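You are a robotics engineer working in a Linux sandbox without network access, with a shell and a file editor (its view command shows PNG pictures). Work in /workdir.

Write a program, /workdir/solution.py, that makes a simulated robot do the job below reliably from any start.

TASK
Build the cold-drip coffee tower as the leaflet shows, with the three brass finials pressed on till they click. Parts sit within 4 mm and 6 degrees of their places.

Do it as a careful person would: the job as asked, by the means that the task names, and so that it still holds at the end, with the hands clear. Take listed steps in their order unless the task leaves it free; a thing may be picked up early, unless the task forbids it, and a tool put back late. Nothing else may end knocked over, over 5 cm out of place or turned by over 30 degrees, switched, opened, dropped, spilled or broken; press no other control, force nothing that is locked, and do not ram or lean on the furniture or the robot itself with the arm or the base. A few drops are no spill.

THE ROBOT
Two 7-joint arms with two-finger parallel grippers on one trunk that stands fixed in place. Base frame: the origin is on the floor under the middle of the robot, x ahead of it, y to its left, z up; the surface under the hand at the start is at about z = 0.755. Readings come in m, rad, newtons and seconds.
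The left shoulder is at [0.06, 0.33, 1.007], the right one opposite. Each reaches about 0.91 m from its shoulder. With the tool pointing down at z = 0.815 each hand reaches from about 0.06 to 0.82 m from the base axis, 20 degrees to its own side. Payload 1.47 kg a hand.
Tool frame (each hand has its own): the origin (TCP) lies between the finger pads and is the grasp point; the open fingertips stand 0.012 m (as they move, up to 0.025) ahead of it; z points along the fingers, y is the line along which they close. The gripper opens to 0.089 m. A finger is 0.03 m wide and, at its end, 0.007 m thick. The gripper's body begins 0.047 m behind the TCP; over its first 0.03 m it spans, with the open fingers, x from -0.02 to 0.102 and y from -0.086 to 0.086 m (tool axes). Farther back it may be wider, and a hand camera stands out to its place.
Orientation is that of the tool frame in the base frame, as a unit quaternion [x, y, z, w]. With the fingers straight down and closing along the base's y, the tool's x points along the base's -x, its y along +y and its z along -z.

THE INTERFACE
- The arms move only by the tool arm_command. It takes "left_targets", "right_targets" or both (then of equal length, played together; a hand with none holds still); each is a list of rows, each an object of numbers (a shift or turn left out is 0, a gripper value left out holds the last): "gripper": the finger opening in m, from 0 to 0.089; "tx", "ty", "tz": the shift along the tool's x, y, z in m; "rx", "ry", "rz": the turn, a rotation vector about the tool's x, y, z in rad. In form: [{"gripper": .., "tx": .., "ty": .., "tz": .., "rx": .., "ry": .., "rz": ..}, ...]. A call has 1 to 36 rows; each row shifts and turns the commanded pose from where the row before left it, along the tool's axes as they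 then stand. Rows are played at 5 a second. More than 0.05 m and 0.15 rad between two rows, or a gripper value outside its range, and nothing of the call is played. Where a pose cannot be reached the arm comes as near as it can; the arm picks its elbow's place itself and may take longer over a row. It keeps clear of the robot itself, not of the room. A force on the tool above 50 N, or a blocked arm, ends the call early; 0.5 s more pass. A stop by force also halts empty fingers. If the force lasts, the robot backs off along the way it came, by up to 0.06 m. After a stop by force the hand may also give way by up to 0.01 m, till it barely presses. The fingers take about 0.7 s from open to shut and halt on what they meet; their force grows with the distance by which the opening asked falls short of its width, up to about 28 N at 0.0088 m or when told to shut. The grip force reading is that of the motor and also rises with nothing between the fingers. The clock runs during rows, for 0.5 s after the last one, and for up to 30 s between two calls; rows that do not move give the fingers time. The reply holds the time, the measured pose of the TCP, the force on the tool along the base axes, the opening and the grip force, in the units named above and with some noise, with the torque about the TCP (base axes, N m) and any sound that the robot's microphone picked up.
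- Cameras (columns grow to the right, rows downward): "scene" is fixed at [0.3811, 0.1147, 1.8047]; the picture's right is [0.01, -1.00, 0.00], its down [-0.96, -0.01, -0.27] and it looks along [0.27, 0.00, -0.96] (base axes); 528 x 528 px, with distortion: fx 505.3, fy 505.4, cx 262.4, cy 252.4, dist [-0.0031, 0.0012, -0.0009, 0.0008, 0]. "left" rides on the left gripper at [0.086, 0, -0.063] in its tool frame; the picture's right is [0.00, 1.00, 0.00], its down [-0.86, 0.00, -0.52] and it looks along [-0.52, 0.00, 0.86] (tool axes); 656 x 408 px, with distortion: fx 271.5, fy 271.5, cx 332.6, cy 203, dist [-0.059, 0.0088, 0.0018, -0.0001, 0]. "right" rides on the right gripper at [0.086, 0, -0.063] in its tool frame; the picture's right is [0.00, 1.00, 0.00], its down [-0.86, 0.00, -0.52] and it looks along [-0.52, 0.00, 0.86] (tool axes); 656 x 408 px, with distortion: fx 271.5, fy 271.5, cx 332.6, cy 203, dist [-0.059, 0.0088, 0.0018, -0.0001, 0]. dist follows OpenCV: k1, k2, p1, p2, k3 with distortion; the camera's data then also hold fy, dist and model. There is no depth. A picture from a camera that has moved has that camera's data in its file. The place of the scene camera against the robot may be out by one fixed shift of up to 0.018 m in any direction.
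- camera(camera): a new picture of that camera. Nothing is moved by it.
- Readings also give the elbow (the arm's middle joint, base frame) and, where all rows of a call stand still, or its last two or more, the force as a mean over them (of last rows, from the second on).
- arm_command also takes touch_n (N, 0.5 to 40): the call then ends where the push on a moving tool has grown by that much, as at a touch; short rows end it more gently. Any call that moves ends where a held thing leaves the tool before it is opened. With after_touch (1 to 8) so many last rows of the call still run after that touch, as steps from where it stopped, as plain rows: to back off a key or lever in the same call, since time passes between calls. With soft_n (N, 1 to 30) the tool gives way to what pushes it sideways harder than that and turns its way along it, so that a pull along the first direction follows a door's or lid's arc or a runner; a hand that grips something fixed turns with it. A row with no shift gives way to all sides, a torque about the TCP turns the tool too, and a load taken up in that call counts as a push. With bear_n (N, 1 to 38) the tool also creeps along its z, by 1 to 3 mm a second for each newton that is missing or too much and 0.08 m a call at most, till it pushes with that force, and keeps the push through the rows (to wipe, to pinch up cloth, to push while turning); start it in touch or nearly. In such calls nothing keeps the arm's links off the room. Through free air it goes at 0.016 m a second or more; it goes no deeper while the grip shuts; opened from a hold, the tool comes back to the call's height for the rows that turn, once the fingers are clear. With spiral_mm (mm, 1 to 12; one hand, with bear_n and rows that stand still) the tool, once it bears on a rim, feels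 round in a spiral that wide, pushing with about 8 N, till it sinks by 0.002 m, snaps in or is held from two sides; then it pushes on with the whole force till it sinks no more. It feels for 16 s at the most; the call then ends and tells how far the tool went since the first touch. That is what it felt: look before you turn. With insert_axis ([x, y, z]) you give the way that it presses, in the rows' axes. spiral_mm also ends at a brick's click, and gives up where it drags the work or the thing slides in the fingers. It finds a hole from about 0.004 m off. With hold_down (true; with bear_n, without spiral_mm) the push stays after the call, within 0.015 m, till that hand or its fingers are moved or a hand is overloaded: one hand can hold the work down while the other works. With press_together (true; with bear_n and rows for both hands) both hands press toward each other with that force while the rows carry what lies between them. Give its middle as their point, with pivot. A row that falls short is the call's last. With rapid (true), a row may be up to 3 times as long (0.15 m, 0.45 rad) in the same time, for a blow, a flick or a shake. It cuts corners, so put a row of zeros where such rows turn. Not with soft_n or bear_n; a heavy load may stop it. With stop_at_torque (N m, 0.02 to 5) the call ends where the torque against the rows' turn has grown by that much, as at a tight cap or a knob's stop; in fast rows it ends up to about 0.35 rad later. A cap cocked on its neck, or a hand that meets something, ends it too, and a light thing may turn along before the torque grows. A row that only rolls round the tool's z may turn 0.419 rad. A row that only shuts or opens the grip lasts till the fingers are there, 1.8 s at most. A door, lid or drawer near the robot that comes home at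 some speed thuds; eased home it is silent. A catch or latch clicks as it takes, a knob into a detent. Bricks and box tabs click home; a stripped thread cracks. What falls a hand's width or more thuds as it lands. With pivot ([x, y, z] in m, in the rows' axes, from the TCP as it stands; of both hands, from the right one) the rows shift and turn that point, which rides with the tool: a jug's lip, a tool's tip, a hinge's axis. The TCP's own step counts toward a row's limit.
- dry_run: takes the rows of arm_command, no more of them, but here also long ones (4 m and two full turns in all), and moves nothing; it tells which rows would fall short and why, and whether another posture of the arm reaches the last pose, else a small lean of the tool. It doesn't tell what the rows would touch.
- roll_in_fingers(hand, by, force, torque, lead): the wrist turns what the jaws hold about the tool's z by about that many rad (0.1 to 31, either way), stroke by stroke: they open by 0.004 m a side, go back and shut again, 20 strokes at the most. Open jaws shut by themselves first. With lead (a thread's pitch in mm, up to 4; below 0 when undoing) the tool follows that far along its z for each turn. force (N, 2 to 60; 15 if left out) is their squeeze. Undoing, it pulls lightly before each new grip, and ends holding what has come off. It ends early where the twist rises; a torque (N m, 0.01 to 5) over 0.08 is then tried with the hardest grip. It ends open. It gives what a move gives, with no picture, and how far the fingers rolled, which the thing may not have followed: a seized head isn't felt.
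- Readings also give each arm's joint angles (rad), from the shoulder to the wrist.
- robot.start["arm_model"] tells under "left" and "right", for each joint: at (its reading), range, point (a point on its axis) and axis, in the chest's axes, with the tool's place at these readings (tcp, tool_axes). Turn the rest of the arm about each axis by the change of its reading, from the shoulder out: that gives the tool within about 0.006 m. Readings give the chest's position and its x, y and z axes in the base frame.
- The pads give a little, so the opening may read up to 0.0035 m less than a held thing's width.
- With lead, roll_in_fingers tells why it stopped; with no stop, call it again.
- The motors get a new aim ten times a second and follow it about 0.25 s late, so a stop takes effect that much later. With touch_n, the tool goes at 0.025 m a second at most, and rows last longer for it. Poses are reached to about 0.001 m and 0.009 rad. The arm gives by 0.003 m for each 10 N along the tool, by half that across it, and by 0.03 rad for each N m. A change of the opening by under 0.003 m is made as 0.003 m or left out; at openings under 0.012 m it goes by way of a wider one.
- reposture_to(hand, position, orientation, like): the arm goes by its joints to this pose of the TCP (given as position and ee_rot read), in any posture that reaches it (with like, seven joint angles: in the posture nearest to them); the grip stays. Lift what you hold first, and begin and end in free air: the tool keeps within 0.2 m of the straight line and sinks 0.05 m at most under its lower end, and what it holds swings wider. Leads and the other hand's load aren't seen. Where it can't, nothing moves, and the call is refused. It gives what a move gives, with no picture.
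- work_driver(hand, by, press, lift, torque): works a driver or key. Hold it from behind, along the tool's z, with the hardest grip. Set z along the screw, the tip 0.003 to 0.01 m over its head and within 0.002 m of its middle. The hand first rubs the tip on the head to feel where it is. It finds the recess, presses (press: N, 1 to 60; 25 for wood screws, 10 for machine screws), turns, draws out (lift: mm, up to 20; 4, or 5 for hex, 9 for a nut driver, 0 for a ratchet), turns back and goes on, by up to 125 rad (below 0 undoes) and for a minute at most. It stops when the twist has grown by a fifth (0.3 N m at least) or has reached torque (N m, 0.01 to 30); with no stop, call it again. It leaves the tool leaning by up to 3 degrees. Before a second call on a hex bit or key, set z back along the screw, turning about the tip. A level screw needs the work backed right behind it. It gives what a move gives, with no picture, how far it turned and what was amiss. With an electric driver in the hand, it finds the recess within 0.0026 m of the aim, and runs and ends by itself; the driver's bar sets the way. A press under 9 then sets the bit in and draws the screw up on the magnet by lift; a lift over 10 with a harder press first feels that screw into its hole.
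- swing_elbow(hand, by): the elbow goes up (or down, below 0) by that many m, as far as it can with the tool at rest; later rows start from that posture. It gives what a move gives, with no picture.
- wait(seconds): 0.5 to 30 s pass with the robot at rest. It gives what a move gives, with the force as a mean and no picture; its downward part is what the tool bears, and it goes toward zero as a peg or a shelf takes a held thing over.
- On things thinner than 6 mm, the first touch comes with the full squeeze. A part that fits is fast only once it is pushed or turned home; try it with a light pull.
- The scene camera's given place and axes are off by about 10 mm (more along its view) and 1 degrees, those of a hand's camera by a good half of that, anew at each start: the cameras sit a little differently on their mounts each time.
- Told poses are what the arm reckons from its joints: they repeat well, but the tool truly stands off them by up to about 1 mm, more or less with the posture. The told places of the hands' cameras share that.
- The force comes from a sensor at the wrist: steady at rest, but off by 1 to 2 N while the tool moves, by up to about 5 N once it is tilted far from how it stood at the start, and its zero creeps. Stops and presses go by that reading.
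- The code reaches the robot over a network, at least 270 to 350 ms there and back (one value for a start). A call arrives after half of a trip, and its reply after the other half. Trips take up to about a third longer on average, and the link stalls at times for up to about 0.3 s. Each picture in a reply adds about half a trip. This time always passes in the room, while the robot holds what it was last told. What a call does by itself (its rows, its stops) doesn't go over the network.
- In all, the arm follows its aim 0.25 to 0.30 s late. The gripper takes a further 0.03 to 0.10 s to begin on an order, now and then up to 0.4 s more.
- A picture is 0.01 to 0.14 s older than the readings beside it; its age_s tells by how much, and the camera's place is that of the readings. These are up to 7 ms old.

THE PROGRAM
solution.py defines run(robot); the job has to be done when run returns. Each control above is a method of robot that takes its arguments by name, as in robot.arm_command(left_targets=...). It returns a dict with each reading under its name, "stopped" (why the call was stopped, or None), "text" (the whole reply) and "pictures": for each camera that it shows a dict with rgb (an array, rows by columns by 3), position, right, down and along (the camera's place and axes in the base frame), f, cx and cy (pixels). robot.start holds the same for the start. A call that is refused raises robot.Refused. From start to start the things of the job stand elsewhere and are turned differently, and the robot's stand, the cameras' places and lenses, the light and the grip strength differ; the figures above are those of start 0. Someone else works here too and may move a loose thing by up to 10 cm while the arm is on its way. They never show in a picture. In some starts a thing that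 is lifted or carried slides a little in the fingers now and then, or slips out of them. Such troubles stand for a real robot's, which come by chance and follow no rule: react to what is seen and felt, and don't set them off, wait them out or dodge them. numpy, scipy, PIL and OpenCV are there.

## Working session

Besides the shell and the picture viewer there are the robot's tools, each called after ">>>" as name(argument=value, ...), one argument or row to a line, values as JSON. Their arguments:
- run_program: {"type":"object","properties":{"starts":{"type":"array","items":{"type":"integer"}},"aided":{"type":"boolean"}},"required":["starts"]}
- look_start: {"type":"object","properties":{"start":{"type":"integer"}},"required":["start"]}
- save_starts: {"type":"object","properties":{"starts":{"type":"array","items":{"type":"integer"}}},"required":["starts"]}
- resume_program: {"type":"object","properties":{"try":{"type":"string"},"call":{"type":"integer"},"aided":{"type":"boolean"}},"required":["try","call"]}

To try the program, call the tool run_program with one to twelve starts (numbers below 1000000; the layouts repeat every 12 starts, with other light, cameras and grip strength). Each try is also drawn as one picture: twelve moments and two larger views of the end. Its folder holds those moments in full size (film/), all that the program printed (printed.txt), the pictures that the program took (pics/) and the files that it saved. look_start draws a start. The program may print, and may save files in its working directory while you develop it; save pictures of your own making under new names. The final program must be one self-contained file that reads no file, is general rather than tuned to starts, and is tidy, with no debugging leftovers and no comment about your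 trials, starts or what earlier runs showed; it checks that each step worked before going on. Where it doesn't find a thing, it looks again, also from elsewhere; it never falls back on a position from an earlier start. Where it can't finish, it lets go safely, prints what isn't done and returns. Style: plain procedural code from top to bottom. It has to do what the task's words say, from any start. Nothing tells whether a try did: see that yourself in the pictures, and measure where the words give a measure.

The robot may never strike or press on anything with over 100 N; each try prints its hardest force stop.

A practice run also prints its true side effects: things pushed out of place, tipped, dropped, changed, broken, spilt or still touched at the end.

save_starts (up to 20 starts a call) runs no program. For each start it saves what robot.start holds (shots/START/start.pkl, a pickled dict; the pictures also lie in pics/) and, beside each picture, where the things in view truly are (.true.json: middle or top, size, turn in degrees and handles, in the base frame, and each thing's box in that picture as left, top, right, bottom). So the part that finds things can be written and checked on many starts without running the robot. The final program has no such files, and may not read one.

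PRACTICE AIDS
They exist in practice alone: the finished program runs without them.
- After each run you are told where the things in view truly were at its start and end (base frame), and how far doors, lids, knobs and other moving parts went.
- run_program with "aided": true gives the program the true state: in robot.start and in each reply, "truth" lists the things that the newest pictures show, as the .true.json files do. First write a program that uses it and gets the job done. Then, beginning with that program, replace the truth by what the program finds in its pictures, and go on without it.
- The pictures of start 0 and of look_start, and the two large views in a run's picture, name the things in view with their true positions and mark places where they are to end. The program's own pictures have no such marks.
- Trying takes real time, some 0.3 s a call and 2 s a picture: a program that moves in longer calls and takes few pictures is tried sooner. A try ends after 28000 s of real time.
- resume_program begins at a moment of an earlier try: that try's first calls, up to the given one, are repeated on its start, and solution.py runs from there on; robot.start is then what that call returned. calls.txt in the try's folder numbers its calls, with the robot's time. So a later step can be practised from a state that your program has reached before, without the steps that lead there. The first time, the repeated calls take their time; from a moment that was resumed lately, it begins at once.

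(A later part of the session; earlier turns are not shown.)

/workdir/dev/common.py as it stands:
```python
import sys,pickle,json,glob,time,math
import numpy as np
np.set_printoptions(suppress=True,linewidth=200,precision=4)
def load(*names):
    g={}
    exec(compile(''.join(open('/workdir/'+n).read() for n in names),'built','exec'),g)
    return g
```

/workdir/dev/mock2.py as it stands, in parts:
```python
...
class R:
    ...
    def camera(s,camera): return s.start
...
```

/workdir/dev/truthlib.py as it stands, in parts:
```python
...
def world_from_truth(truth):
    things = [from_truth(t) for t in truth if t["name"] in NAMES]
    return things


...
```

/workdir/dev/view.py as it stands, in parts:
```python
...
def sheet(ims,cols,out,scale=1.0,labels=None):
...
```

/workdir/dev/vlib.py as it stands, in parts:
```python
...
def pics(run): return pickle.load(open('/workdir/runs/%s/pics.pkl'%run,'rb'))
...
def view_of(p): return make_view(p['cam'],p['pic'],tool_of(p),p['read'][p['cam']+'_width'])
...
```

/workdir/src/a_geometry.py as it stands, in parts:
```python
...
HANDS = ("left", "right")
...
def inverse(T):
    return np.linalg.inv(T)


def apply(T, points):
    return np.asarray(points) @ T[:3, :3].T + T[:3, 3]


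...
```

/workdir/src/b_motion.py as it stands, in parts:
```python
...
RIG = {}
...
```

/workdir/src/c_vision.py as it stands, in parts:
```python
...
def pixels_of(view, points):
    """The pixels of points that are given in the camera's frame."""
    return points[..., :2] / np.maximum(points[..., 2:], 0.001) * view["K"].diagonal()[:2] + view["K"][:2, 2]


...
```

```bash
cd /workdir && for s in 100 101 102 103 104 105; do echo "--- $s"; cut -c1-170 runs/009_start$s/brief.txt | grep -v "lower .* False tries 0\|^$"; done
```

```text
--- 100
  48.7 survey True pics 10 lacking [] real 282 s
 213.7   grip bracket#5 a 0.39 slid [-0.4  0.5 -7.9] err [-0.8  0.1 -0.9] tilt 0.2/4 yaw -0.2
 447.4 DROP finial#12 row 1 [ 580. -198.  905.]
 461.1 recognise 1 1 s [('finial', [583.0, -195.0, 773.0], 0, 0.77)]
 536.9 !! finial#13 thud 
 536.9 DROP finial#13 row 8 [ 588. -131. 1026.]
 550.3 recognise 1 0 s [('finial', [694.0, -179.0, 766.0], 88, 0.56)]
 603.6 == finial#14 right open 28.0 pick [ 684. -189.  786.] [-137.  -24.] place [ 570.  113. 1019.] [-31.  64.] seat 42.4 s
 658.6 !! finial#14 thud 
 658.6 DROP finial#14 row 12 [ 561.  -65. 1016.]
 677.7 recognise 1 1 s [('finial', [583.0, -61.0, 764.0], 88, 0.57)]
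 677.7 !! no plan finial#14
 721.1 recognise 1 2 s [('finial', [583.0, -61.0, 762.0], 86, 0.61)]
 721.1 !! no plan finial#14
 764.2 recognise 1 1 s [('finial', [583.0, -62.0, 762.0], 86, 0.61)]
 764.2 !! no plan finial#14
 807.5 recognise 1 2 s [('finial', [583.0, -61.0, 764.0], 87, 0.58)]
 807.5 !! no plan finial#14
 850.7 recognise 1 1 s [('finial', [583.0, -62.0, 762.0], 87, 0.62)]
 850.7 !! no plan finial#14
 894.1 recognise 1 2 s [('finial', [583.0, -62.0, 762.0], 86, 0.61)]
 894.1 !! no plan finial#14
 937.6 recognise 1 1 s [('finial', [584.0, -62.0, 762.0], 86, 0.63)]
 937.6 !! no plan finial#14
 980.8 recognise 1 2 s [('finial', [584.0, -62.0, 762.0], 86, 0.62)]
--- 101
  48.9 survey True pics 10 lacking [] real 297 s
 125.7 !! dark post#2 thud 
 125.7 DROP dark post#2 row 6 [652.  64. 957.]
 142.5 recognise 1 12 s [('dark post', [649.0, 100.0, 817.0], 0, 0.74)]
 228.6 !! dark post#4 thud stopped in row 20 (left hand): the held thing left the tool; the commanded pose 
 242.7 recognise 1 14 s [('dark post', [415.0, 8.0, 767.0], 90, 0.69)]
 242.7 == dark post#4 left open 42.0 pick [387.  -5. 786.] [-156.  -24.] place [552. -88. 871.] [41. 66.] seat 0.5 s
 313.6 DROP bracket#5 row 2 [568. 272. 936.]
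 328.6 recognise 1 1 s [('bracket', [546.0, 241.0, 765.0], 0, 0.62)]
 381.3 DROP chamber#6 row 1 [ 658. -288.  939.]
 394.7 recognise 1 11 s [('chamber', [663.0, -289.0, 794.0], 0, 0.66)]
 453.9 !! filter#7 thud 
 453.9 DROP filter#7 row 12 [ 563. -113. 1045.]
 468.5 recognise 1 9 s []
 518.0 recognise 1 64 s []
 588.6 recognise 1 173 s [('filter', [536.0, -134.0, 788.0], 0, 0.4)]
 645.9 recognise 1 8 s []
 692.4 recognise 1 107 s [('filter', [680.0, -391.0, 771.0], 102, 0.53)]
 692.4 !! no plan filter#7
 730.8 recognise 1 10 s []
 777.7 recognise 1 83 s []
 848.4 recognise 1 163 s [('filter', [537.0, -133.0, 788.0], 0, 0.4)]
 904.3 recognise 1 12 s []
 951.8 recognise 1 79 s []
1022.5 recognise 1 192 s [('filter', [680.0, -391.0, 771.0], 103, 0.46)]
1022.5 == filter#7 right open 32.6 pick [ 639. -392.  786.] [-178.  -24.] place [527. 241. 839.] [-10.  64.] SPOT 10.8 s
1059.7 !! filter#7 not there, a 0.06 err [ 146.1 -263.7  -21.9] tilt 102.9/21
1077.2 recognise 1 9 s []
1125.4 recognise 1 89 s []
1196.0 recognise 1 146 s [('filter', [537.0, -133.0, 788.0], 0, 0.41)]
1253.5 recognise 1 7 s []
1299.6 recognise 1 71 s []
1370.2 recognise 1 155 s [('filter', [537.0, -133.0, 788.0], 0, 0.41)]
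1427.5 recognise 1 9 s []
1475.6 recognise 1 59 s []
1546.1 recognise 1 136 s [('filter', [537.0, -134.0, 788.0], 0, 0.4)]
1603.4 recognise 1 12 s []
1650.6 recognise 1 67 s [('filter', [681.0, -392.0, 772.0], 102, 0.46)]
--- 102
 122.2 survey True pics 20 lacking [] real 362 s
 419.3 !! pale post#10 not there, a 0.29 err [-1.1  0.5  0. ] tilt 0.0/0
 433.9 recognise 1 0 s [('pale post', [726.0, 476.0, 818.0], 0, 0.56)]
 598.5 DROP finial#13 row 1 [ 627. -253.  892.]
 613.5 recognise 1 1 s [('finial', [630.0, -256.0, 773.0], 0, 0.71)]
 703.9 DROP finial#14 row 1 [ 631. -211.  905.]
 718.4 recognise 1 3 s [('finial', [633.0, -208.0, 773.0], 0, 0.74)]
 792.3 !! nozzle#15 thud 
 792.3 DROP nozzle#15 row 4 [ 532. -364. 1023.]
 806.9 recognise 1 2 s [('nozzle', [496.0, -390.0, 775.0], 114, 0.54)]
 806.9 == nozzle#15 right open 46.4 pick [ 471. -402.  783.] [-155.  -12.] place [ 709. -189.  805.] [-36.  36.] SPOT 5.3 s
 864.3 recognise 1 2 s [('nozzle', [696.0, -163.0, 777.0], 41, 0.62)]
 864.3 == nozzle#15 right open 46.4 pick [ 713. -157.  802.] [19. 18.] place [ 647.  103. 1020.] [-14.  59.] seat 2.9 s
 890.4 !! text right hand out of reach, approached as far as the arm can: row 14 (row 14: joint 1 at its end (1 is at the shoulder); short by 0.005 m and 0.017 rad)
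 891.6 !! text right hand out of reach, approached as far as the arm can: row 1
 894.1 !! text right hand out of reach, approached as far as the arm can: row 1 (row 1: joint 1 at its end (1 is at the shoulder); short by 0.019 m and 0.07 rad)
 895.3 !! text right hand out of reach, approached as far as the arm can: row 1
 897.7 !! text right hand out of reach, approached as far as the arm can: row 1 (row 1: joint 1 at its end (1 is at the shoulder); short by 0.019 m and 0.07 rad)
 898.9 !! text right hand out of reach, approached as far as the arm can: row 1
 901.3 !! text right hand out of reach, approached as far as the arm can: row 1 (row 1: joint 1 at its end (1 is at the shoulder); short by 0.019 m and 0.07 rad)
 902.5 !! text right hand out of reach, approached as far as the arm can: row 1
 905.0 !! text right hand out of reach, approached as far as the arm can: row 1 (row 1: joint 1 at its end (1 is at the shoulder); short by 0.019 m and 0.07 rad)
 906.3 !! text right hand out of reach, approached as far as the arm can: row 1
 908.8 !! text right hand out of reach, approached as far as the arm can: row 1 (row 1: joint 1 at its end (1 is at the shoulder); short by 0.019 m and 0.07 rad)
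 910.0 !! text right hand out of reach, approached as far as the arm can: row 1
 956.5 == nozzle#15 right open 46.4 pick [ 713. -157.  802.] [19. 18.] place [ 647.  103. 1020.] [-14.  59.] seat 6.0 s
1061.2 !! lid#17 thud 
1061.2 DROP lid#17 row 14 [ 606.  -94. 1140.]
1075.8 recognise 1 8 s []
1119.4 recognise 1 72 s []
1191.5 recognise 1 181 s []
1191.5 !! no plan lid#17
1247.0 recognise 1 9 s []
1291.4 recognise 1 80 s []
1363.3 recognise 1 138 s []
1363.3 !! no plan lid#17
1411.6 recognise 1 6 s []
1455.1 recognise 1 62 s []
1526.8 recognise 1 141 s []
1526.8 !! no plan lid#17
1575.5 recognise 1 6 s []
1618.3 recognise 1 52 s []
1690.2 recognise 1 119 s []
1690.2 !! no plan lid#17
1738.9 recognise 1 8 s []
1783.1 recognise 1 55 s []
1854.9 recognise 1 112 s []
1854.9 !! no plan lid#17
1903.5 recognise 1 6 s []
1945.8 recognise 1 51 s []
2017.8 recognise 1 104 s []
2017.8 !! no plan lid#17
2066.1 recognise 1 5 s []
2108.6 recognise 1 51 s []
2180.5 recognise 1 106 s []
2180.5 !! no plan lid#17
2229.3 recognise 1 6 s []
2271.7 recognise 1 50 s []
2343.4 recognise 1 104 s []
--- 103
  48.7 survey True pics 10 lacking [] real 268 s
 447.5 DROP finial#12 row 1 [ 589. -303.  904.]
 461.4 recognise 1 1 s [('finial', [592.0, -297.0, 773.0], 0, 0.74)]
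 592.9 DROP finial#14 row 2 [ 588. -394.  940.]
 606.8 recognise 1 1 s [('finial', [590.0, -398.0, 773.0], 0, 0.7)]
--- 104
 119.7 survey True pics 20 lacking [] real 368 s
 312.6 !! chamber#6 thud 
 312.6 DROP chamber#6 row 8 [606. -10. 962.]
 325.9 recognise 1 8 s []
 378.6 recognise 1 79 s []
 448.8 recognise 1 153 s []
 448.8 !! no plan chamber#6
 488.9 recognise 1 7 s []
 540.9 recognise 1 126 s []
 611.4 recognise 1 222 s []
 611.4 !! no plan chamber#6
 651.6 recognise 1 14 s []
 701.6 recognise 1 87 s []
 771.8 recognise 1 200 s []
 771.8 !! no plan chamber#6
 812.0 recognise 1 19 s []
 866.5 recognise 1 104 s []
 936.6 recognise 1 215 s [('chamber', [867.0, -595.0, 784.0], 91, 0.38)]
 936.6 == chamber#6 right open 72.0 pick [ 846. -604.  794.] [24. 60.] place [592. -98. 819.] [-36. -26.] SPOT 22.5 s
 970.9 !! chamber#6 not there, a 0.05 err [ 231.5 -575.9   -5.1] tilt 91.1/51
 988.4 recognise 1 7 s []
1040.4 recognise 1 100 s []
1110.5 recognise 1 141 s []
1110.5 !! no plan chamber#6
1150.7 recognise 1 7 s []
1201.0 recognise 1 113 s []
1271.1 recognise 1 143 s []
1271.1 !! no plan chamber#6
1311.3 recognise 1 7 s []
1363.5 recognise 1 95 s []
1433.6 recognise 1 157 s []
1433.6 !! no plan chamber#6
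1473.8 recognise 1 8 s []
1523.2 recognise 1 76 s []
1593.5 recognise 1 143 s []
--- 105
  48.8 survey True pics 10 lacking [] real 297 s
  95.9 DROP carafe#1 row 1 [652. -70. 884.]
 110.3 recognise 1 17 s [('carafe', [662.0, -99.0, 802.0], 0, 0.73)]
 171.9 DROP dark post#2 row 1 [646. 256. 909.]
 186.1 recognise 1 13 s [('dark post', [668.0, 262.0, 771.0], 91, 0.61)]
 247.0 !! dark post#3 thud 
 247.0 DROP dark post#3 row 3 [626. 446. 980.]
 261.1 recognise 1 12 s [('dark post', [631.0, 496.0, 822.0], 0, 0.64)]
 301.8 == dark post#4 left open 31.0 pick [680. 237. 788.] [-63. -12.] place [574. 161. 869.] [-90.  79.] seat 7.8 s
 333.6 recognise 1 13 s [('dark post', [668.0, 264.0, 774.0], 89, 0.66)]
 333.6 == dark post#4 left open 31.0 pick [680. 237. 791.] [-65. -18.] place [574. 160. 871.] [-90.  71.] seat 9.0 s
 370.9 DROP dark post#4 row 4 [630. 205. 861.]
 385.7 recognise 4 13 s 
 451.8 recognise 1 11 s [('pale post', [681.0, 471.0, 818.0], 0, 0.65)]
 451.8 == dark post#4 left open 42.0 pick [666. 195. 785.] [-66. -18.] place [574. 162. 871.] [-90.  72.] seat 1.2 s
 525.2   lower dark post#4 True tries 6 foot-seat [ 1.2 -0.8 -1.6]
 545.9 DROP bracket#5 row 1 [570. 374. 904.]
 561.0 recognise 2 1 s [('bracket', [552.0, 340.0, 765.0], 0, 0.55), ('bracket', [514.0, 464.0, 765.0], 0, 0.56)]
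 615.6 !! chamber#6 thud 
 615.6 DROP chamber#6 row 5 [ 643. -106.  969.]
 628.8 recognise 1 22 s [('chamber', [651.0, -146.0, 794.0], 0, 0.62)]
 693.3 !! filter#7 thud 
 693.3 DROP filter#7 row 7 [ 564.   -7. 1046.]
 707.5 recognise 1 8 s [('filter', [519.0, -111.0, 772.0], 103, 0.62)]
 707.5 == filter#7 left open 32.6 pick [ 507. -146.  785.] [-109.   -6.] place [ 520. -118.  835.] [36. 82.] SPOT 4.9 s
 777.4 recognise 1 22 s [('filter', [520.0, -118.0, 793.0], 0, 0.77)]
 842.1 !! pale post#8 thud 
 842.1 DROP pale post#8 row 4 [677. 188. 996.]
 857.5 recognise 1 6 s []
 899.6 recognise 1 12 s []
 948.5 recognise 1 28 s []
1010.9 DROP pale post#9 row 1 [678. 470. 972.]
1024.8 recognise 2 1 s [('pale post', [681.0, 471.0, 818.0], 0, 0.72)]
1066.3 recognise 1 14 s []
1114.5 recognise 1 27 s [('pale post', [720.0, 154.0, 771.0], 91, 0.46)]
1160.3 == pale post#10 left open 42.0 pick [733. 170. 785.] [51.  0.] place [582. 156. 967.] [-120.   91.] seat 9.4 s
1177.5 !! pale post#10 not there, a 0.25 err [ 17.9  18.1 -14.4] tilt 91.0/70
1198.5 recognise 1 6 s [('pale post', [697.0, 133.0, 765.0], 89, 0.6)]
1198.5 !! no plan pale post#10
1223.5 recognise 1 6 s [('pale post', [711.0, 146.0, 772.0], 86, 0.51)]
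1223.5 !! no plan pale post#10
1247.6 recognise 1 6 s []
1288.7 recognise 1 8 s []
1336.7 recognise 1 28 s [('pale post', [708.0, 141.0, 772.0], 87, 0.45)]
1336.7 !! no plan pale post#10
1371.7 recognise 1 6 s []
1412.3 recognise 1 17 s [('pale post', [698.0, 131.0, 772.0], 86, 0.51)]
1412.3 == pale post#10 left open 42.0 pick [685. 117. 786.] [-134.    6.] place [581. 154. 967.] [-120.   92.] seat 27.6 s
1455.7 recognise 1 3 s [('pale post', [697.0, 133.0, 771.0], 87, 0.57)]
1455.7 !! no plan pale post#10
1479.1 recognise 1 4 s [('pale post', [696.0, 133.0, 771.0], 87, 0.58)]
1479.1 !! no plan pale post#10
1502.6 recognise 1 7 s [('pale post', [696.0, 132.0, 770.0], 88, 0.56)]
1502.6 !! no plan pale post#10
1527.4 recognise 1 8 s [('pale post', [697.0, 133.0, 773.0], 86, 0.57)]
```

```bash
cd /workdir && cat > dev/s4.py <<'E'
from vlib import *
ims=[];labs=[]
for run,kind,when in (('009_start100','finial',677),('009_start101','filter',468),('009_start102','lid',1075),('009_start104','chamber',325),('009_start105','pale post',857),('009_start105','pale post',1198)):
    P=pics(run); S=[p for p in P if when-14<p['read']['time']<=when+1][-3:]
    for h in HANDS: RIG[h]={'mount':[q for q in P if q['cam']==h][-1]['mount']}
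    tr=[t for p in S for t in world_from_truth(p['truth']) if t['kind']==kind and t['tilt']>8]
    print(run,[p['tag'] for p in S],[(t['centre'],t['tilt']) for t in tr][:1])
    for p in S:
        v=view_of(p); c=pixels_of(v,apply(inverse(camera(v)),tr[0]['centre'])).astype(int) if tr else np.array([328,204]); c=np.clip(c,0,[655,407])
        ims.append(np.pad(v['rgb'],((105,105),(105,105),(0,0)))[c[1]:c[1]+210,c[0]:c[0]+210]); labs.append(p['tag'])
sheet(ims,6,'/workdir/v/s4.png',1.1,labs)
E
cd dev && OMP_NUM_THREADS=1 python s4.py
```

```text
009_start100 ['76 finial#14', '77 finial#14', '78 finial#14'] []
009_start101 ['56 filter#7', '57 filter#7', '58 filter#7'] [(array([ 0.536, -0.124,  0.793]), 21)]
009_start102 ['121 lid#17', '122 lid#17', '123 lid#17'] [(array([ 0.577, -0.171,  0.789]), 75)]
009_start104 ['42 chamber#6', '43 chamber#6', '44 chamber#6'] [(array([ 0.628, -0.016,  0.789]), 51)]
009_start105 ['100 pale post#8', '101 pale post#8', '102 pale post#8'] [(array([0.697, 0.134, 0.785]), 70)]
009_start105 ['155 pale post#10', '156 pale post#10', '157 pale post#10'] [(array([0.698, 0.134, 0.785]), 70)]
```

View /workdir/v/s4.png

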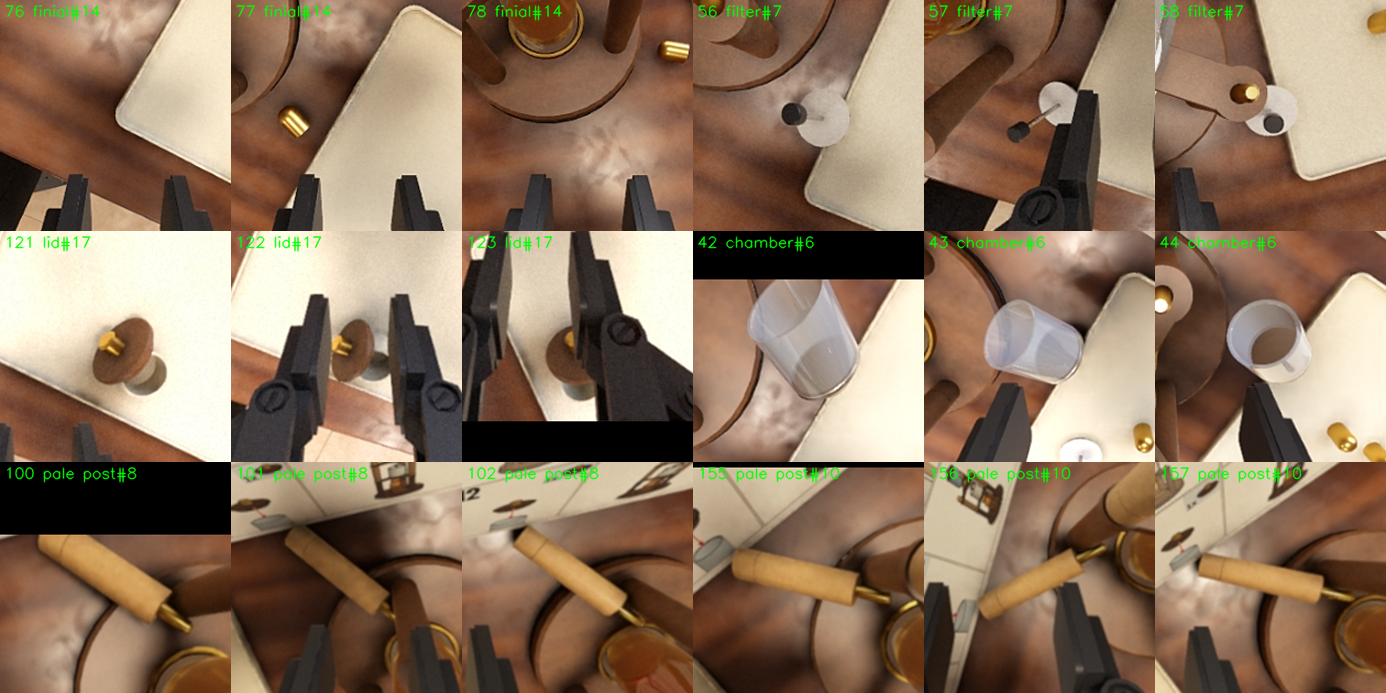

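```bash
cd /workdir && awk '$1>=301 && $1<=326' runs/009_start105/log.txt | cut -c1-215; echo ...; awk '$1>=451 && $1<=530' runs/009_start105/log.txt | sed 's/ q \[.*sag[^]]*\]//' | cut -c1-135
```

```text
 301.8     arm_com l 9 [577.4  31.1 950.3] [ 0.  11.7] F [ 0.  -0.6 -1. ] w 30.4 0.0 q [ 0.1  0.4  0.6  1.7 -0.4  1.   0.8] sag [-26. -38.   5.]   
 301.8   pic 36
 301.8   sits dark post#3 True ['a 0.51 off [1.1 1.1 0.3] tilt 0.2'] err [-1.2 -1.   0.1] tilt 0.0/0
 301.8 == dark post#4 left open 31.0 pick [680. 237. 788.] [-63. -12.] place [574. 161. 869.] [-90.  79.] seat 7.8 s
 314.6     arm_com l 17 [679.6 236.7 857.9] [-63.6 -12.2] F [ 0.  -0.4 -0.8] w 30.4 0.0 q [-0.1  0.8  0.6  1.2 -0.6  1.4 -0.6] sag [-14. -57.  14.]   
 314.6   pic 37
 314.6   relocate True a 0.54 moved [-2.  6. -0.] err [-2.8  5.6 -5.5] tilt 90.5/86
 318.7     arm_com l 19 [677.6 240.4 806.8] [-64.3 -11.9] F [ 0.2 -2.4 -1.8] w 30.4 0.0 q [-0.2  0.9  0.6  1.3 -0.6  1.3 -0.6] sag [-14. -62.  16.]  stopped in row 14 (left hand): the force on the tool changed by as
 320.0     arm_com l 2 [677.2 241.2 808.1] [-64.4 -11.8] F [ 0.5 -3.  -1.9] w 30.4 0.1 q [-0.2  0.9  0.6  1.3 -0.6  1.3 -0.6] sag [-14. -63.  15.]   
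 322.7     arm_com l 9 [677.3 242.  883.4] [-64.3 -11.9] F [-0.3 -0.7 -1. ] w 30.4 0.1 q [-0.2  0.8  0.6  1.2 -0.6  1.4 -0.7] sag [-14. -54.  13.]   
 324.4     arm_com l 4 [677.4 241.9 920.7] [-64.1 -11.9] F [-0.4 -0.7 -0.4] w 30.4 0.1 q [-0.1  0.8  0.6  1.2 -0.5  1.5 -0.7] sag [-13. -50.  11.]   
...
 451.8     arm_com r 12 [ 449.4 -450.  1049.7] [ 0.1 25.3] F [0.5 0.1 0.4] w 64.4 0.1   
 451.8 recognise 1 11 s [('pale post', [681.0, 471.0, 818.0], 0, 0.65)]
 451.8 == dark post#4 left open 42.0 pick [666. 195. 785.] [-66. -18.] place [574. 162. 871.] [-90.  72.] seat 1.2 s
 466.4     arm_com l 15 [665.8 195.8 853.1] [-66.1 -18.1] F [-0.6 -0.7 -0.6] w 41.6 0.0   
 466.4   pic 56
 466.4   relocate True a 0.55 moved [ 0.9 -1.2 -0. ] err [ 0.3 -0.6 -5.6] tilt 90.2/99
 471.4     arm_com l 18 [667.3 194.2 784.8] [-66.1 -18.1] F [-0.3 -0.4 -0.2] w 41.6 0.1   
 471.4   pic 57
 471.4   relocate True a 0.43 moved [ 0.7 -0.1  0. ] err [ 0.6 -0.9 -5.5] tilt 90.2/99
 473.6     arm_com l 2 [667.3 194.1 784.8] [-66.1 -17.9] F [-0.3 -0.6 -0.5] w 22.0 24.9   
 475.4     arm_com l 5 [667.7 194.  810.1] [-66.1 -17.9] F [-0.2 -0.7 -0.9] w 22.0 25.0   
 480.8     arm_com l 20 [573.8 162.1 914.8] [-90.   72.1] F [-0.7 -0.2 -0.8] w 22.0 25.1   
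 480.8   pic 58
 480.8   grip dark post#4 a 0.56 slid [-0.1  3.9 -3. ] err [-1.1 -4.5 -1.7] tilt 3.0/9
 480.8   tower True a 0.61 seat moved [ 0.3 -1.  -0. ] err [-1.2 -0.1  0.1] tilt 0.0/0 yaw 0.9
 484.6     arm_com l 18 [574.3 160.6 888.2] [-90.1  74.9] F [-0.2 -0.2  0.4] w 22.0 25.2  stopped in row 12 (left hand): the force on t
 486.2     arm_com l 4 [574.3 161.1 900.4] [-90.   74.9] F [-0.5 -0.5 -1.1] w 22.0 25.1   
 487.9     arm_com l 4 [574.6 161.9 916.6] [-90.1  74.9] F [-0.6 -0.3 -0.8] w 22.0 25.6   
 487.9   pic 59
 487.9   grip dark post#4 a 0.60 slid [-0.  4.  1.] err [-0.3 -2.4  1. ] tilt 2.1/7
 487.9   tower True a 0.61 seat moved [-0.2 -0.2 -0. ] err [-1.4 -0.3  0.1] tilt 0.0/0 yaw 0.9
 491.9     arm_com l 19 [575.  160.5 887.4] [-90.2  77. ] F [-0.5 -0.4  0. ] w 22.0 25.1  stopped in row 12 (left hand): the force on t
 493.5     arm_com l 4 [574.7 160.8 898.8] [-90.1  76.9] F [-0.4 -0.1 -1.4] w 22.0 25.1   
 495.2     arm_com l 4 [574.7 160.7 914.8] [-90.1  76.9] F [-0.4 -0.3 -0.9] w 22.0 25.1   
 495.2   pic 60
 495.2   grip dark post#4 a 0.60 slid [-0.1  0.7  0. ] err [-0.3 -2.5  0.8] tilt 0.6/5
 495.2   tower True a 0.62 seat moved [-0.1 -0.1 -0. ] err [-1.3 -0.4  0.1] tilt 0.0/0 yaw 1.0
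 499.1     arm_com l 19 [575.6 161.2 887. ] [-89.6  77.6] F [-0.7 -0.6 -0.5] w 22.0 25.0  stopped in row 12 (left hand): the force on t
 500.8     arm_com l 4 [575.1 160.7 898.8] [-89.7  77.6] F [-0.3  0.1 -0.6] w 22.0 25.4   
 502.5     arm_com l 4 [574.7 160.4 915.2] [-90.1  77.5] F [-0.4  0.1 -1. ] w 22.0 24.8   
 502.5   pic 61
 502.5   grip dark post#4 a 0.60 slid [-0.   1.4 -0.5] err [-0.3 -1.8 -0.1] tilt 1.1/4
 502.5   tower True a 0.62 seat moved [-0.  -0.1 -0. ] err [-1.2 -0.4  0.1] tilt 0.0/0 yaw 1.2
 506.6     arm_com l 19 [572.9 160.9 886.5] [-89.9  78.7] F [-0.2 -0.2  0.3] w 22.0 24.8  stopped in row 13 (left hand): the force on t
 508.2     arm_com l 4 [572.2 160.7 899.1] [-90.1  78.7] F [-0.5 -0.3 -0.8] w 22.0 25.5   
 509.9     arm_com l 4 [574.7 160.9 915. ] [-90.1  78.7] F [-0.4 -0.2 -1. ] w 22.0 25.0   
 511.4     swing_e l 0.03 [574.3 160.5 915.3] [-90.1  78.6] F [-0.3 -0.6 -0.6] w 22.0 25.3   
 512.6     arm_com l 2 [574.2 160.7 914.9] [-90.1  78.5] F [-0.5 -0.1 -0.8] w 22.0 25.1   
 512.6   pic 62
 512.6   grip dark post#4 a 0.62 slid [ 0.1  1.8 -0.4] err [-0.8 -1.6 -0.6] tilt 1.2/3
 512.6   tower True a 0.64 seat moved [-0.4  0.4 -0. ] err [-1.6 -0.   0.1] tilt 0.0/0 yaw 1.2
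 516.8     arm_com l 19 [573.9 163.1 886. ] [-90.1  79.8] F [-0.7 -0.3  0. ] w 22.0 24.7  stopped in row 13 (left hand): the force on t
 518.4     arm_com l 4 [573.7 163.2 898.9] [-90.1  79.8] F [-0.3 -0.2 -1.1] w 22.0 25.0   
 520.1     arm_com l 4 [573.6 161.1 915. ] [-90.1  79.8] F [-0.5 -0.3 -1.2] w 22.0 24.9   
 520.1   pic 63
 520.1   grip dark post#4 a 0.64 slid [ 0.1  2.8 -0.4] err [-0.3 -1.  -1.5] tilt 1.7/2
 520.1   tower True a 0.64 seat moved [ 0.3 -0.3 -0. ] err [-1.3 -0.3  0.1] tilt 0.0/0 yaw 1.2
 525.2     arm_com l 19 [575.1 160.1 869.5] [-89.5  81.4] F [0.9 0.1 0.3] w 22.0 24.9  stopped in row 18 (left hand): the force on the 
 525.2   lower dark post#4 True tries 6 foot-seat [ 1.2 -0.8 -1.6]
 526.7     arm_com l 2 [574.5 159.7 869.3] [-89.5  81.4] F [-0.3 -0.4 -0.3] w 30.4 0.1   
 529.3     arm_com l 9 [574.5 159.9 945.2] [-89.5  81.4] F [-0.7 -0.2 -0.6] w 30.4 0.0   
 529.3   pic 64
 529.3   sits dark post#4 True ['a 0.65 off [ 1.6 -0.6 -0.4] tilt 0.5'] err [-1.9  0.1  0.1] tilt 0.0/0
 529.3 == bracket#5 left open 40.0 pick [574. 369. 790.] [-120.   24.] place [584. 126. 909.] [-57.  24.] seat 1.3 s
```

```bash
cd /workdir && awk '$1>=806 && $1<=892' runs/009_start102/log.txt | grep "arm_com\|swing\|repos" | sed 's/ F \[[^]]*\]//' | cut -c1-150; python - <<'E'
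import pickle
s=pickle.load(open('/workdir/shots/0/start.pkl','rb'))
for h in ('left','right'): print([j['range'] for j in s['arm_model'][h]['joints']] if 'joints' in s['arm_model'][h] else s['arm_model'][h].keys())
E
```

```text
 806.9     arm_com r 7 [ 576.3 -301.3  929.8] [-4.5 10. ] w 35.6 0.0 q [ 2.  -0.2 -1.9  2.1 -0.4  0.8  0.4] sag [-7. 63.  8.]   
 820.3     arm_com r 24 [ 470.5 -401.7  853.5] [-155.4  -12.3] w 46.4 0.1 q [ 2.   0.1 -2.2  2.5  0.5  0.6  2.1] sag [ -8. -34.   2.]   
 825.6     arm_com r 19 [ 473.3 -403.3  783. ] [-150.6  -12.1] w 46.4 0.1 q [ 2.  -0.2 -2.3  2.6 -0.   0.3  2.4] sag [12. 49.  4.]   
 827.8     arm_com r 3 [ 473.6 -402.2  783. ] [-150.6  -12.1] w 46.4 0.1 q [ 2.  -0.2 -2.3  2.6 -0.   0.3  2.4] sag [12. 49.  4.]   
 829.5     arm_com r 2 [ 473.6 -402.2  783. ] [-150.6  -12.1] w 26.4 25.1 q [ 2.  -0.2 -2.3  2.6 -0.   0.3  2.4] sag [12. 49.  4.]   
 831.4     arm_com r 5 [ 473.8 -402.6  808.1] [-150.6  -12.1] w 26.4 25.7 q [ 1.9 -0.1 -2.1  2.6  0.2  0.4  2.2] sag [ 6. 25.  1.]   
 838.2     arm_com r 24 [ 708.4 -189.2  845.4] [-35.7  35.8] w 26.4 25.3 q [ 2.8 -0.8 -2.3  1.7 -1.4  1.   1.8] sag [-35.  95.  30.]   
 839.6     swing_e r 0.03 [ 708.4 -189.2  845.6] [-35.7  35.9] w 26.4 24.9 q [ 3.  -0.7 -2.5  1.7 -1.3  0.9  1.8] sag [-26.  70.  17.]   
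 840.9     arm_com r 2 [ 708.4 -189.3  845.4] [-35.7  35.8] w 26.4 25.5 q [ 3.  -0.7 -2.5  1.7 -1.3  0.9  1.8] sag [-26.  70.  16.]   
 846.0     arm_com r 17 [ 710.6 -190.   803.2] [-35.6  34.4] w 26.4 25.2 q [ 2.8 -0.9 -2.3  1.6 -1.5  1.   1.8] sag [-35. 106.  37.]  stopped in row 1
 847.5     arm_com r 2 [ 710.6 -190.   803.2] [-35.5  34.4] w 35.6 0.0 q [ 2.8 -0.9 -2.3  1.6 -1.5  1.   1.8] sag [-35. 106.  37.]   
 849.6     arm_com r 6 [ 710.5 -189.5  837.1] [-35.5  34.4] w 35.6 0.1 q [ 2.8 -0.8 -2.3  1.6 -1.4  1.1  1.8] sag [-38. 105.  38.]   
 851.5     arm_com r 5 [ 710.7 -189.7  920. ] [-35.5  34.4] w 35.6 0.1 q [ 2.8 -0.7 -2.2  1.6 -1.3  1.1  1.7] sag [-42.  98.  33.]   
 854.7     arm_com r 11 [ 602.9 -191.3  930.1] [14.3 10.3] w 35.6 0.0 q [ 2.2 -0.8 -1.7  1.9 -0.9  1.1  0.6] sag [-60. 161.  71.]   
 856.6     swing_e r 0.071 [ 603.2 -191.   930.2] [14.3  9.8] w 35.6 0.1 q [ 2.8 -0.3 -2.5  1.9 -0.2  0.8  0.1] sag [-10.  37.   3.]   
 858.0     arm_com r 2 [ 603.1 -191.5  930. ] [14.3  9.8] w 35.6 0.1 q [ 2.8 -0.3 -2.5  1.9 -0.2  0.8  0.1] sag [-10.  37.   3.]   
 860.9     arm_com r 7 [ 698.1 -256.6  930. ] [34.1 25.1] w 35.6 0.0 q [ 2.5 -0.5 -2.3  1.8 -0.2  0.6 -0.4] sag [-6. 86. 16.]   
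 864.3     arm_com r 9 [655.9 -88.9 930.1] [-5.7 25.1] w 35.6 0.0 q [ 2.9 -0.5 -2.3  1.8 -0.9  0.8  1.1] sag [-38.  71.  16.]   
 871.8     arm_com r 7 [ 712.9 -157.5  870.9] [18.9 18.1] w 46.8 0.1 q [ 2.7 -0.8 -2.2  1.6 -0.9  0.8  0.4] sag [-34. 118.  43.]   
 873.3     swing_e r 0.043 [ 712.7 -156.5  871.3] [18.9 18.1] w 46.8 0.0 q [ 3.  -0.7 -2.6  1.6 -0.4  0.7  0.2] sag [-17.  64.  11.]   
 874.6     arm_com r 2 [ 712.8 -157.5  871.2] [18.9 18.1] w 46.8 0.0 q [ 3.  -0.7 -2.6  1.6 -0.4  0.7  0.2] sag [-17.  63.  11.]   
 879.8     arm_com r 18 [ 713.7 -157.4  801.7] [19.5 18. ] w 46.8 0.0 q [ 2.8 -0.9 -2.4  1.6 -0.8  0.7  0.4] sag [-25. 106.  32.]   
 882.0     arm_com r 2 [ 713.7 -157.5  801.7] [19.5 18. ] w 26.4 24.8 q [ 2.8 -0.9 -2.4  1.6 -0.8  0.7  0.4] sag [-25. 106.  32.]   
 883.9     arm_com r 5 [ 713.3 -157.5  826.5] [19.4 18. ] w 26.4 25.1 q [ 2.8 -0.8 -2.4  1.6 -0.8  0.7  0.4] sag [-27. 106.  32.]   
 890.4     arm_com r 19 [ 657.    65.8 1068.7] [-8.9 53.3] w 26.4 24.2 q [ 3.1 -1.1 -1.6  1.4 -2.   1.6  1.5] sag [-132.   86.   98.]   
 891.6     swing_e r 0.098 [ 656.5   65.9 1068.4] [-9.  53.4] w 26.4 24.4 q [ 3.1 -1.  -1.6  1.5 -2.   1.6  1.5] sag [-129.   86.   93.]   
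dict_keys(['at', 'range', 'point', 'axis', 'slides', 'tcp', 'tool_axes'])
dict_keys(['at', 'range', 'point', 'axis', 'slides', 'tcp', 'tool_axes'])
```

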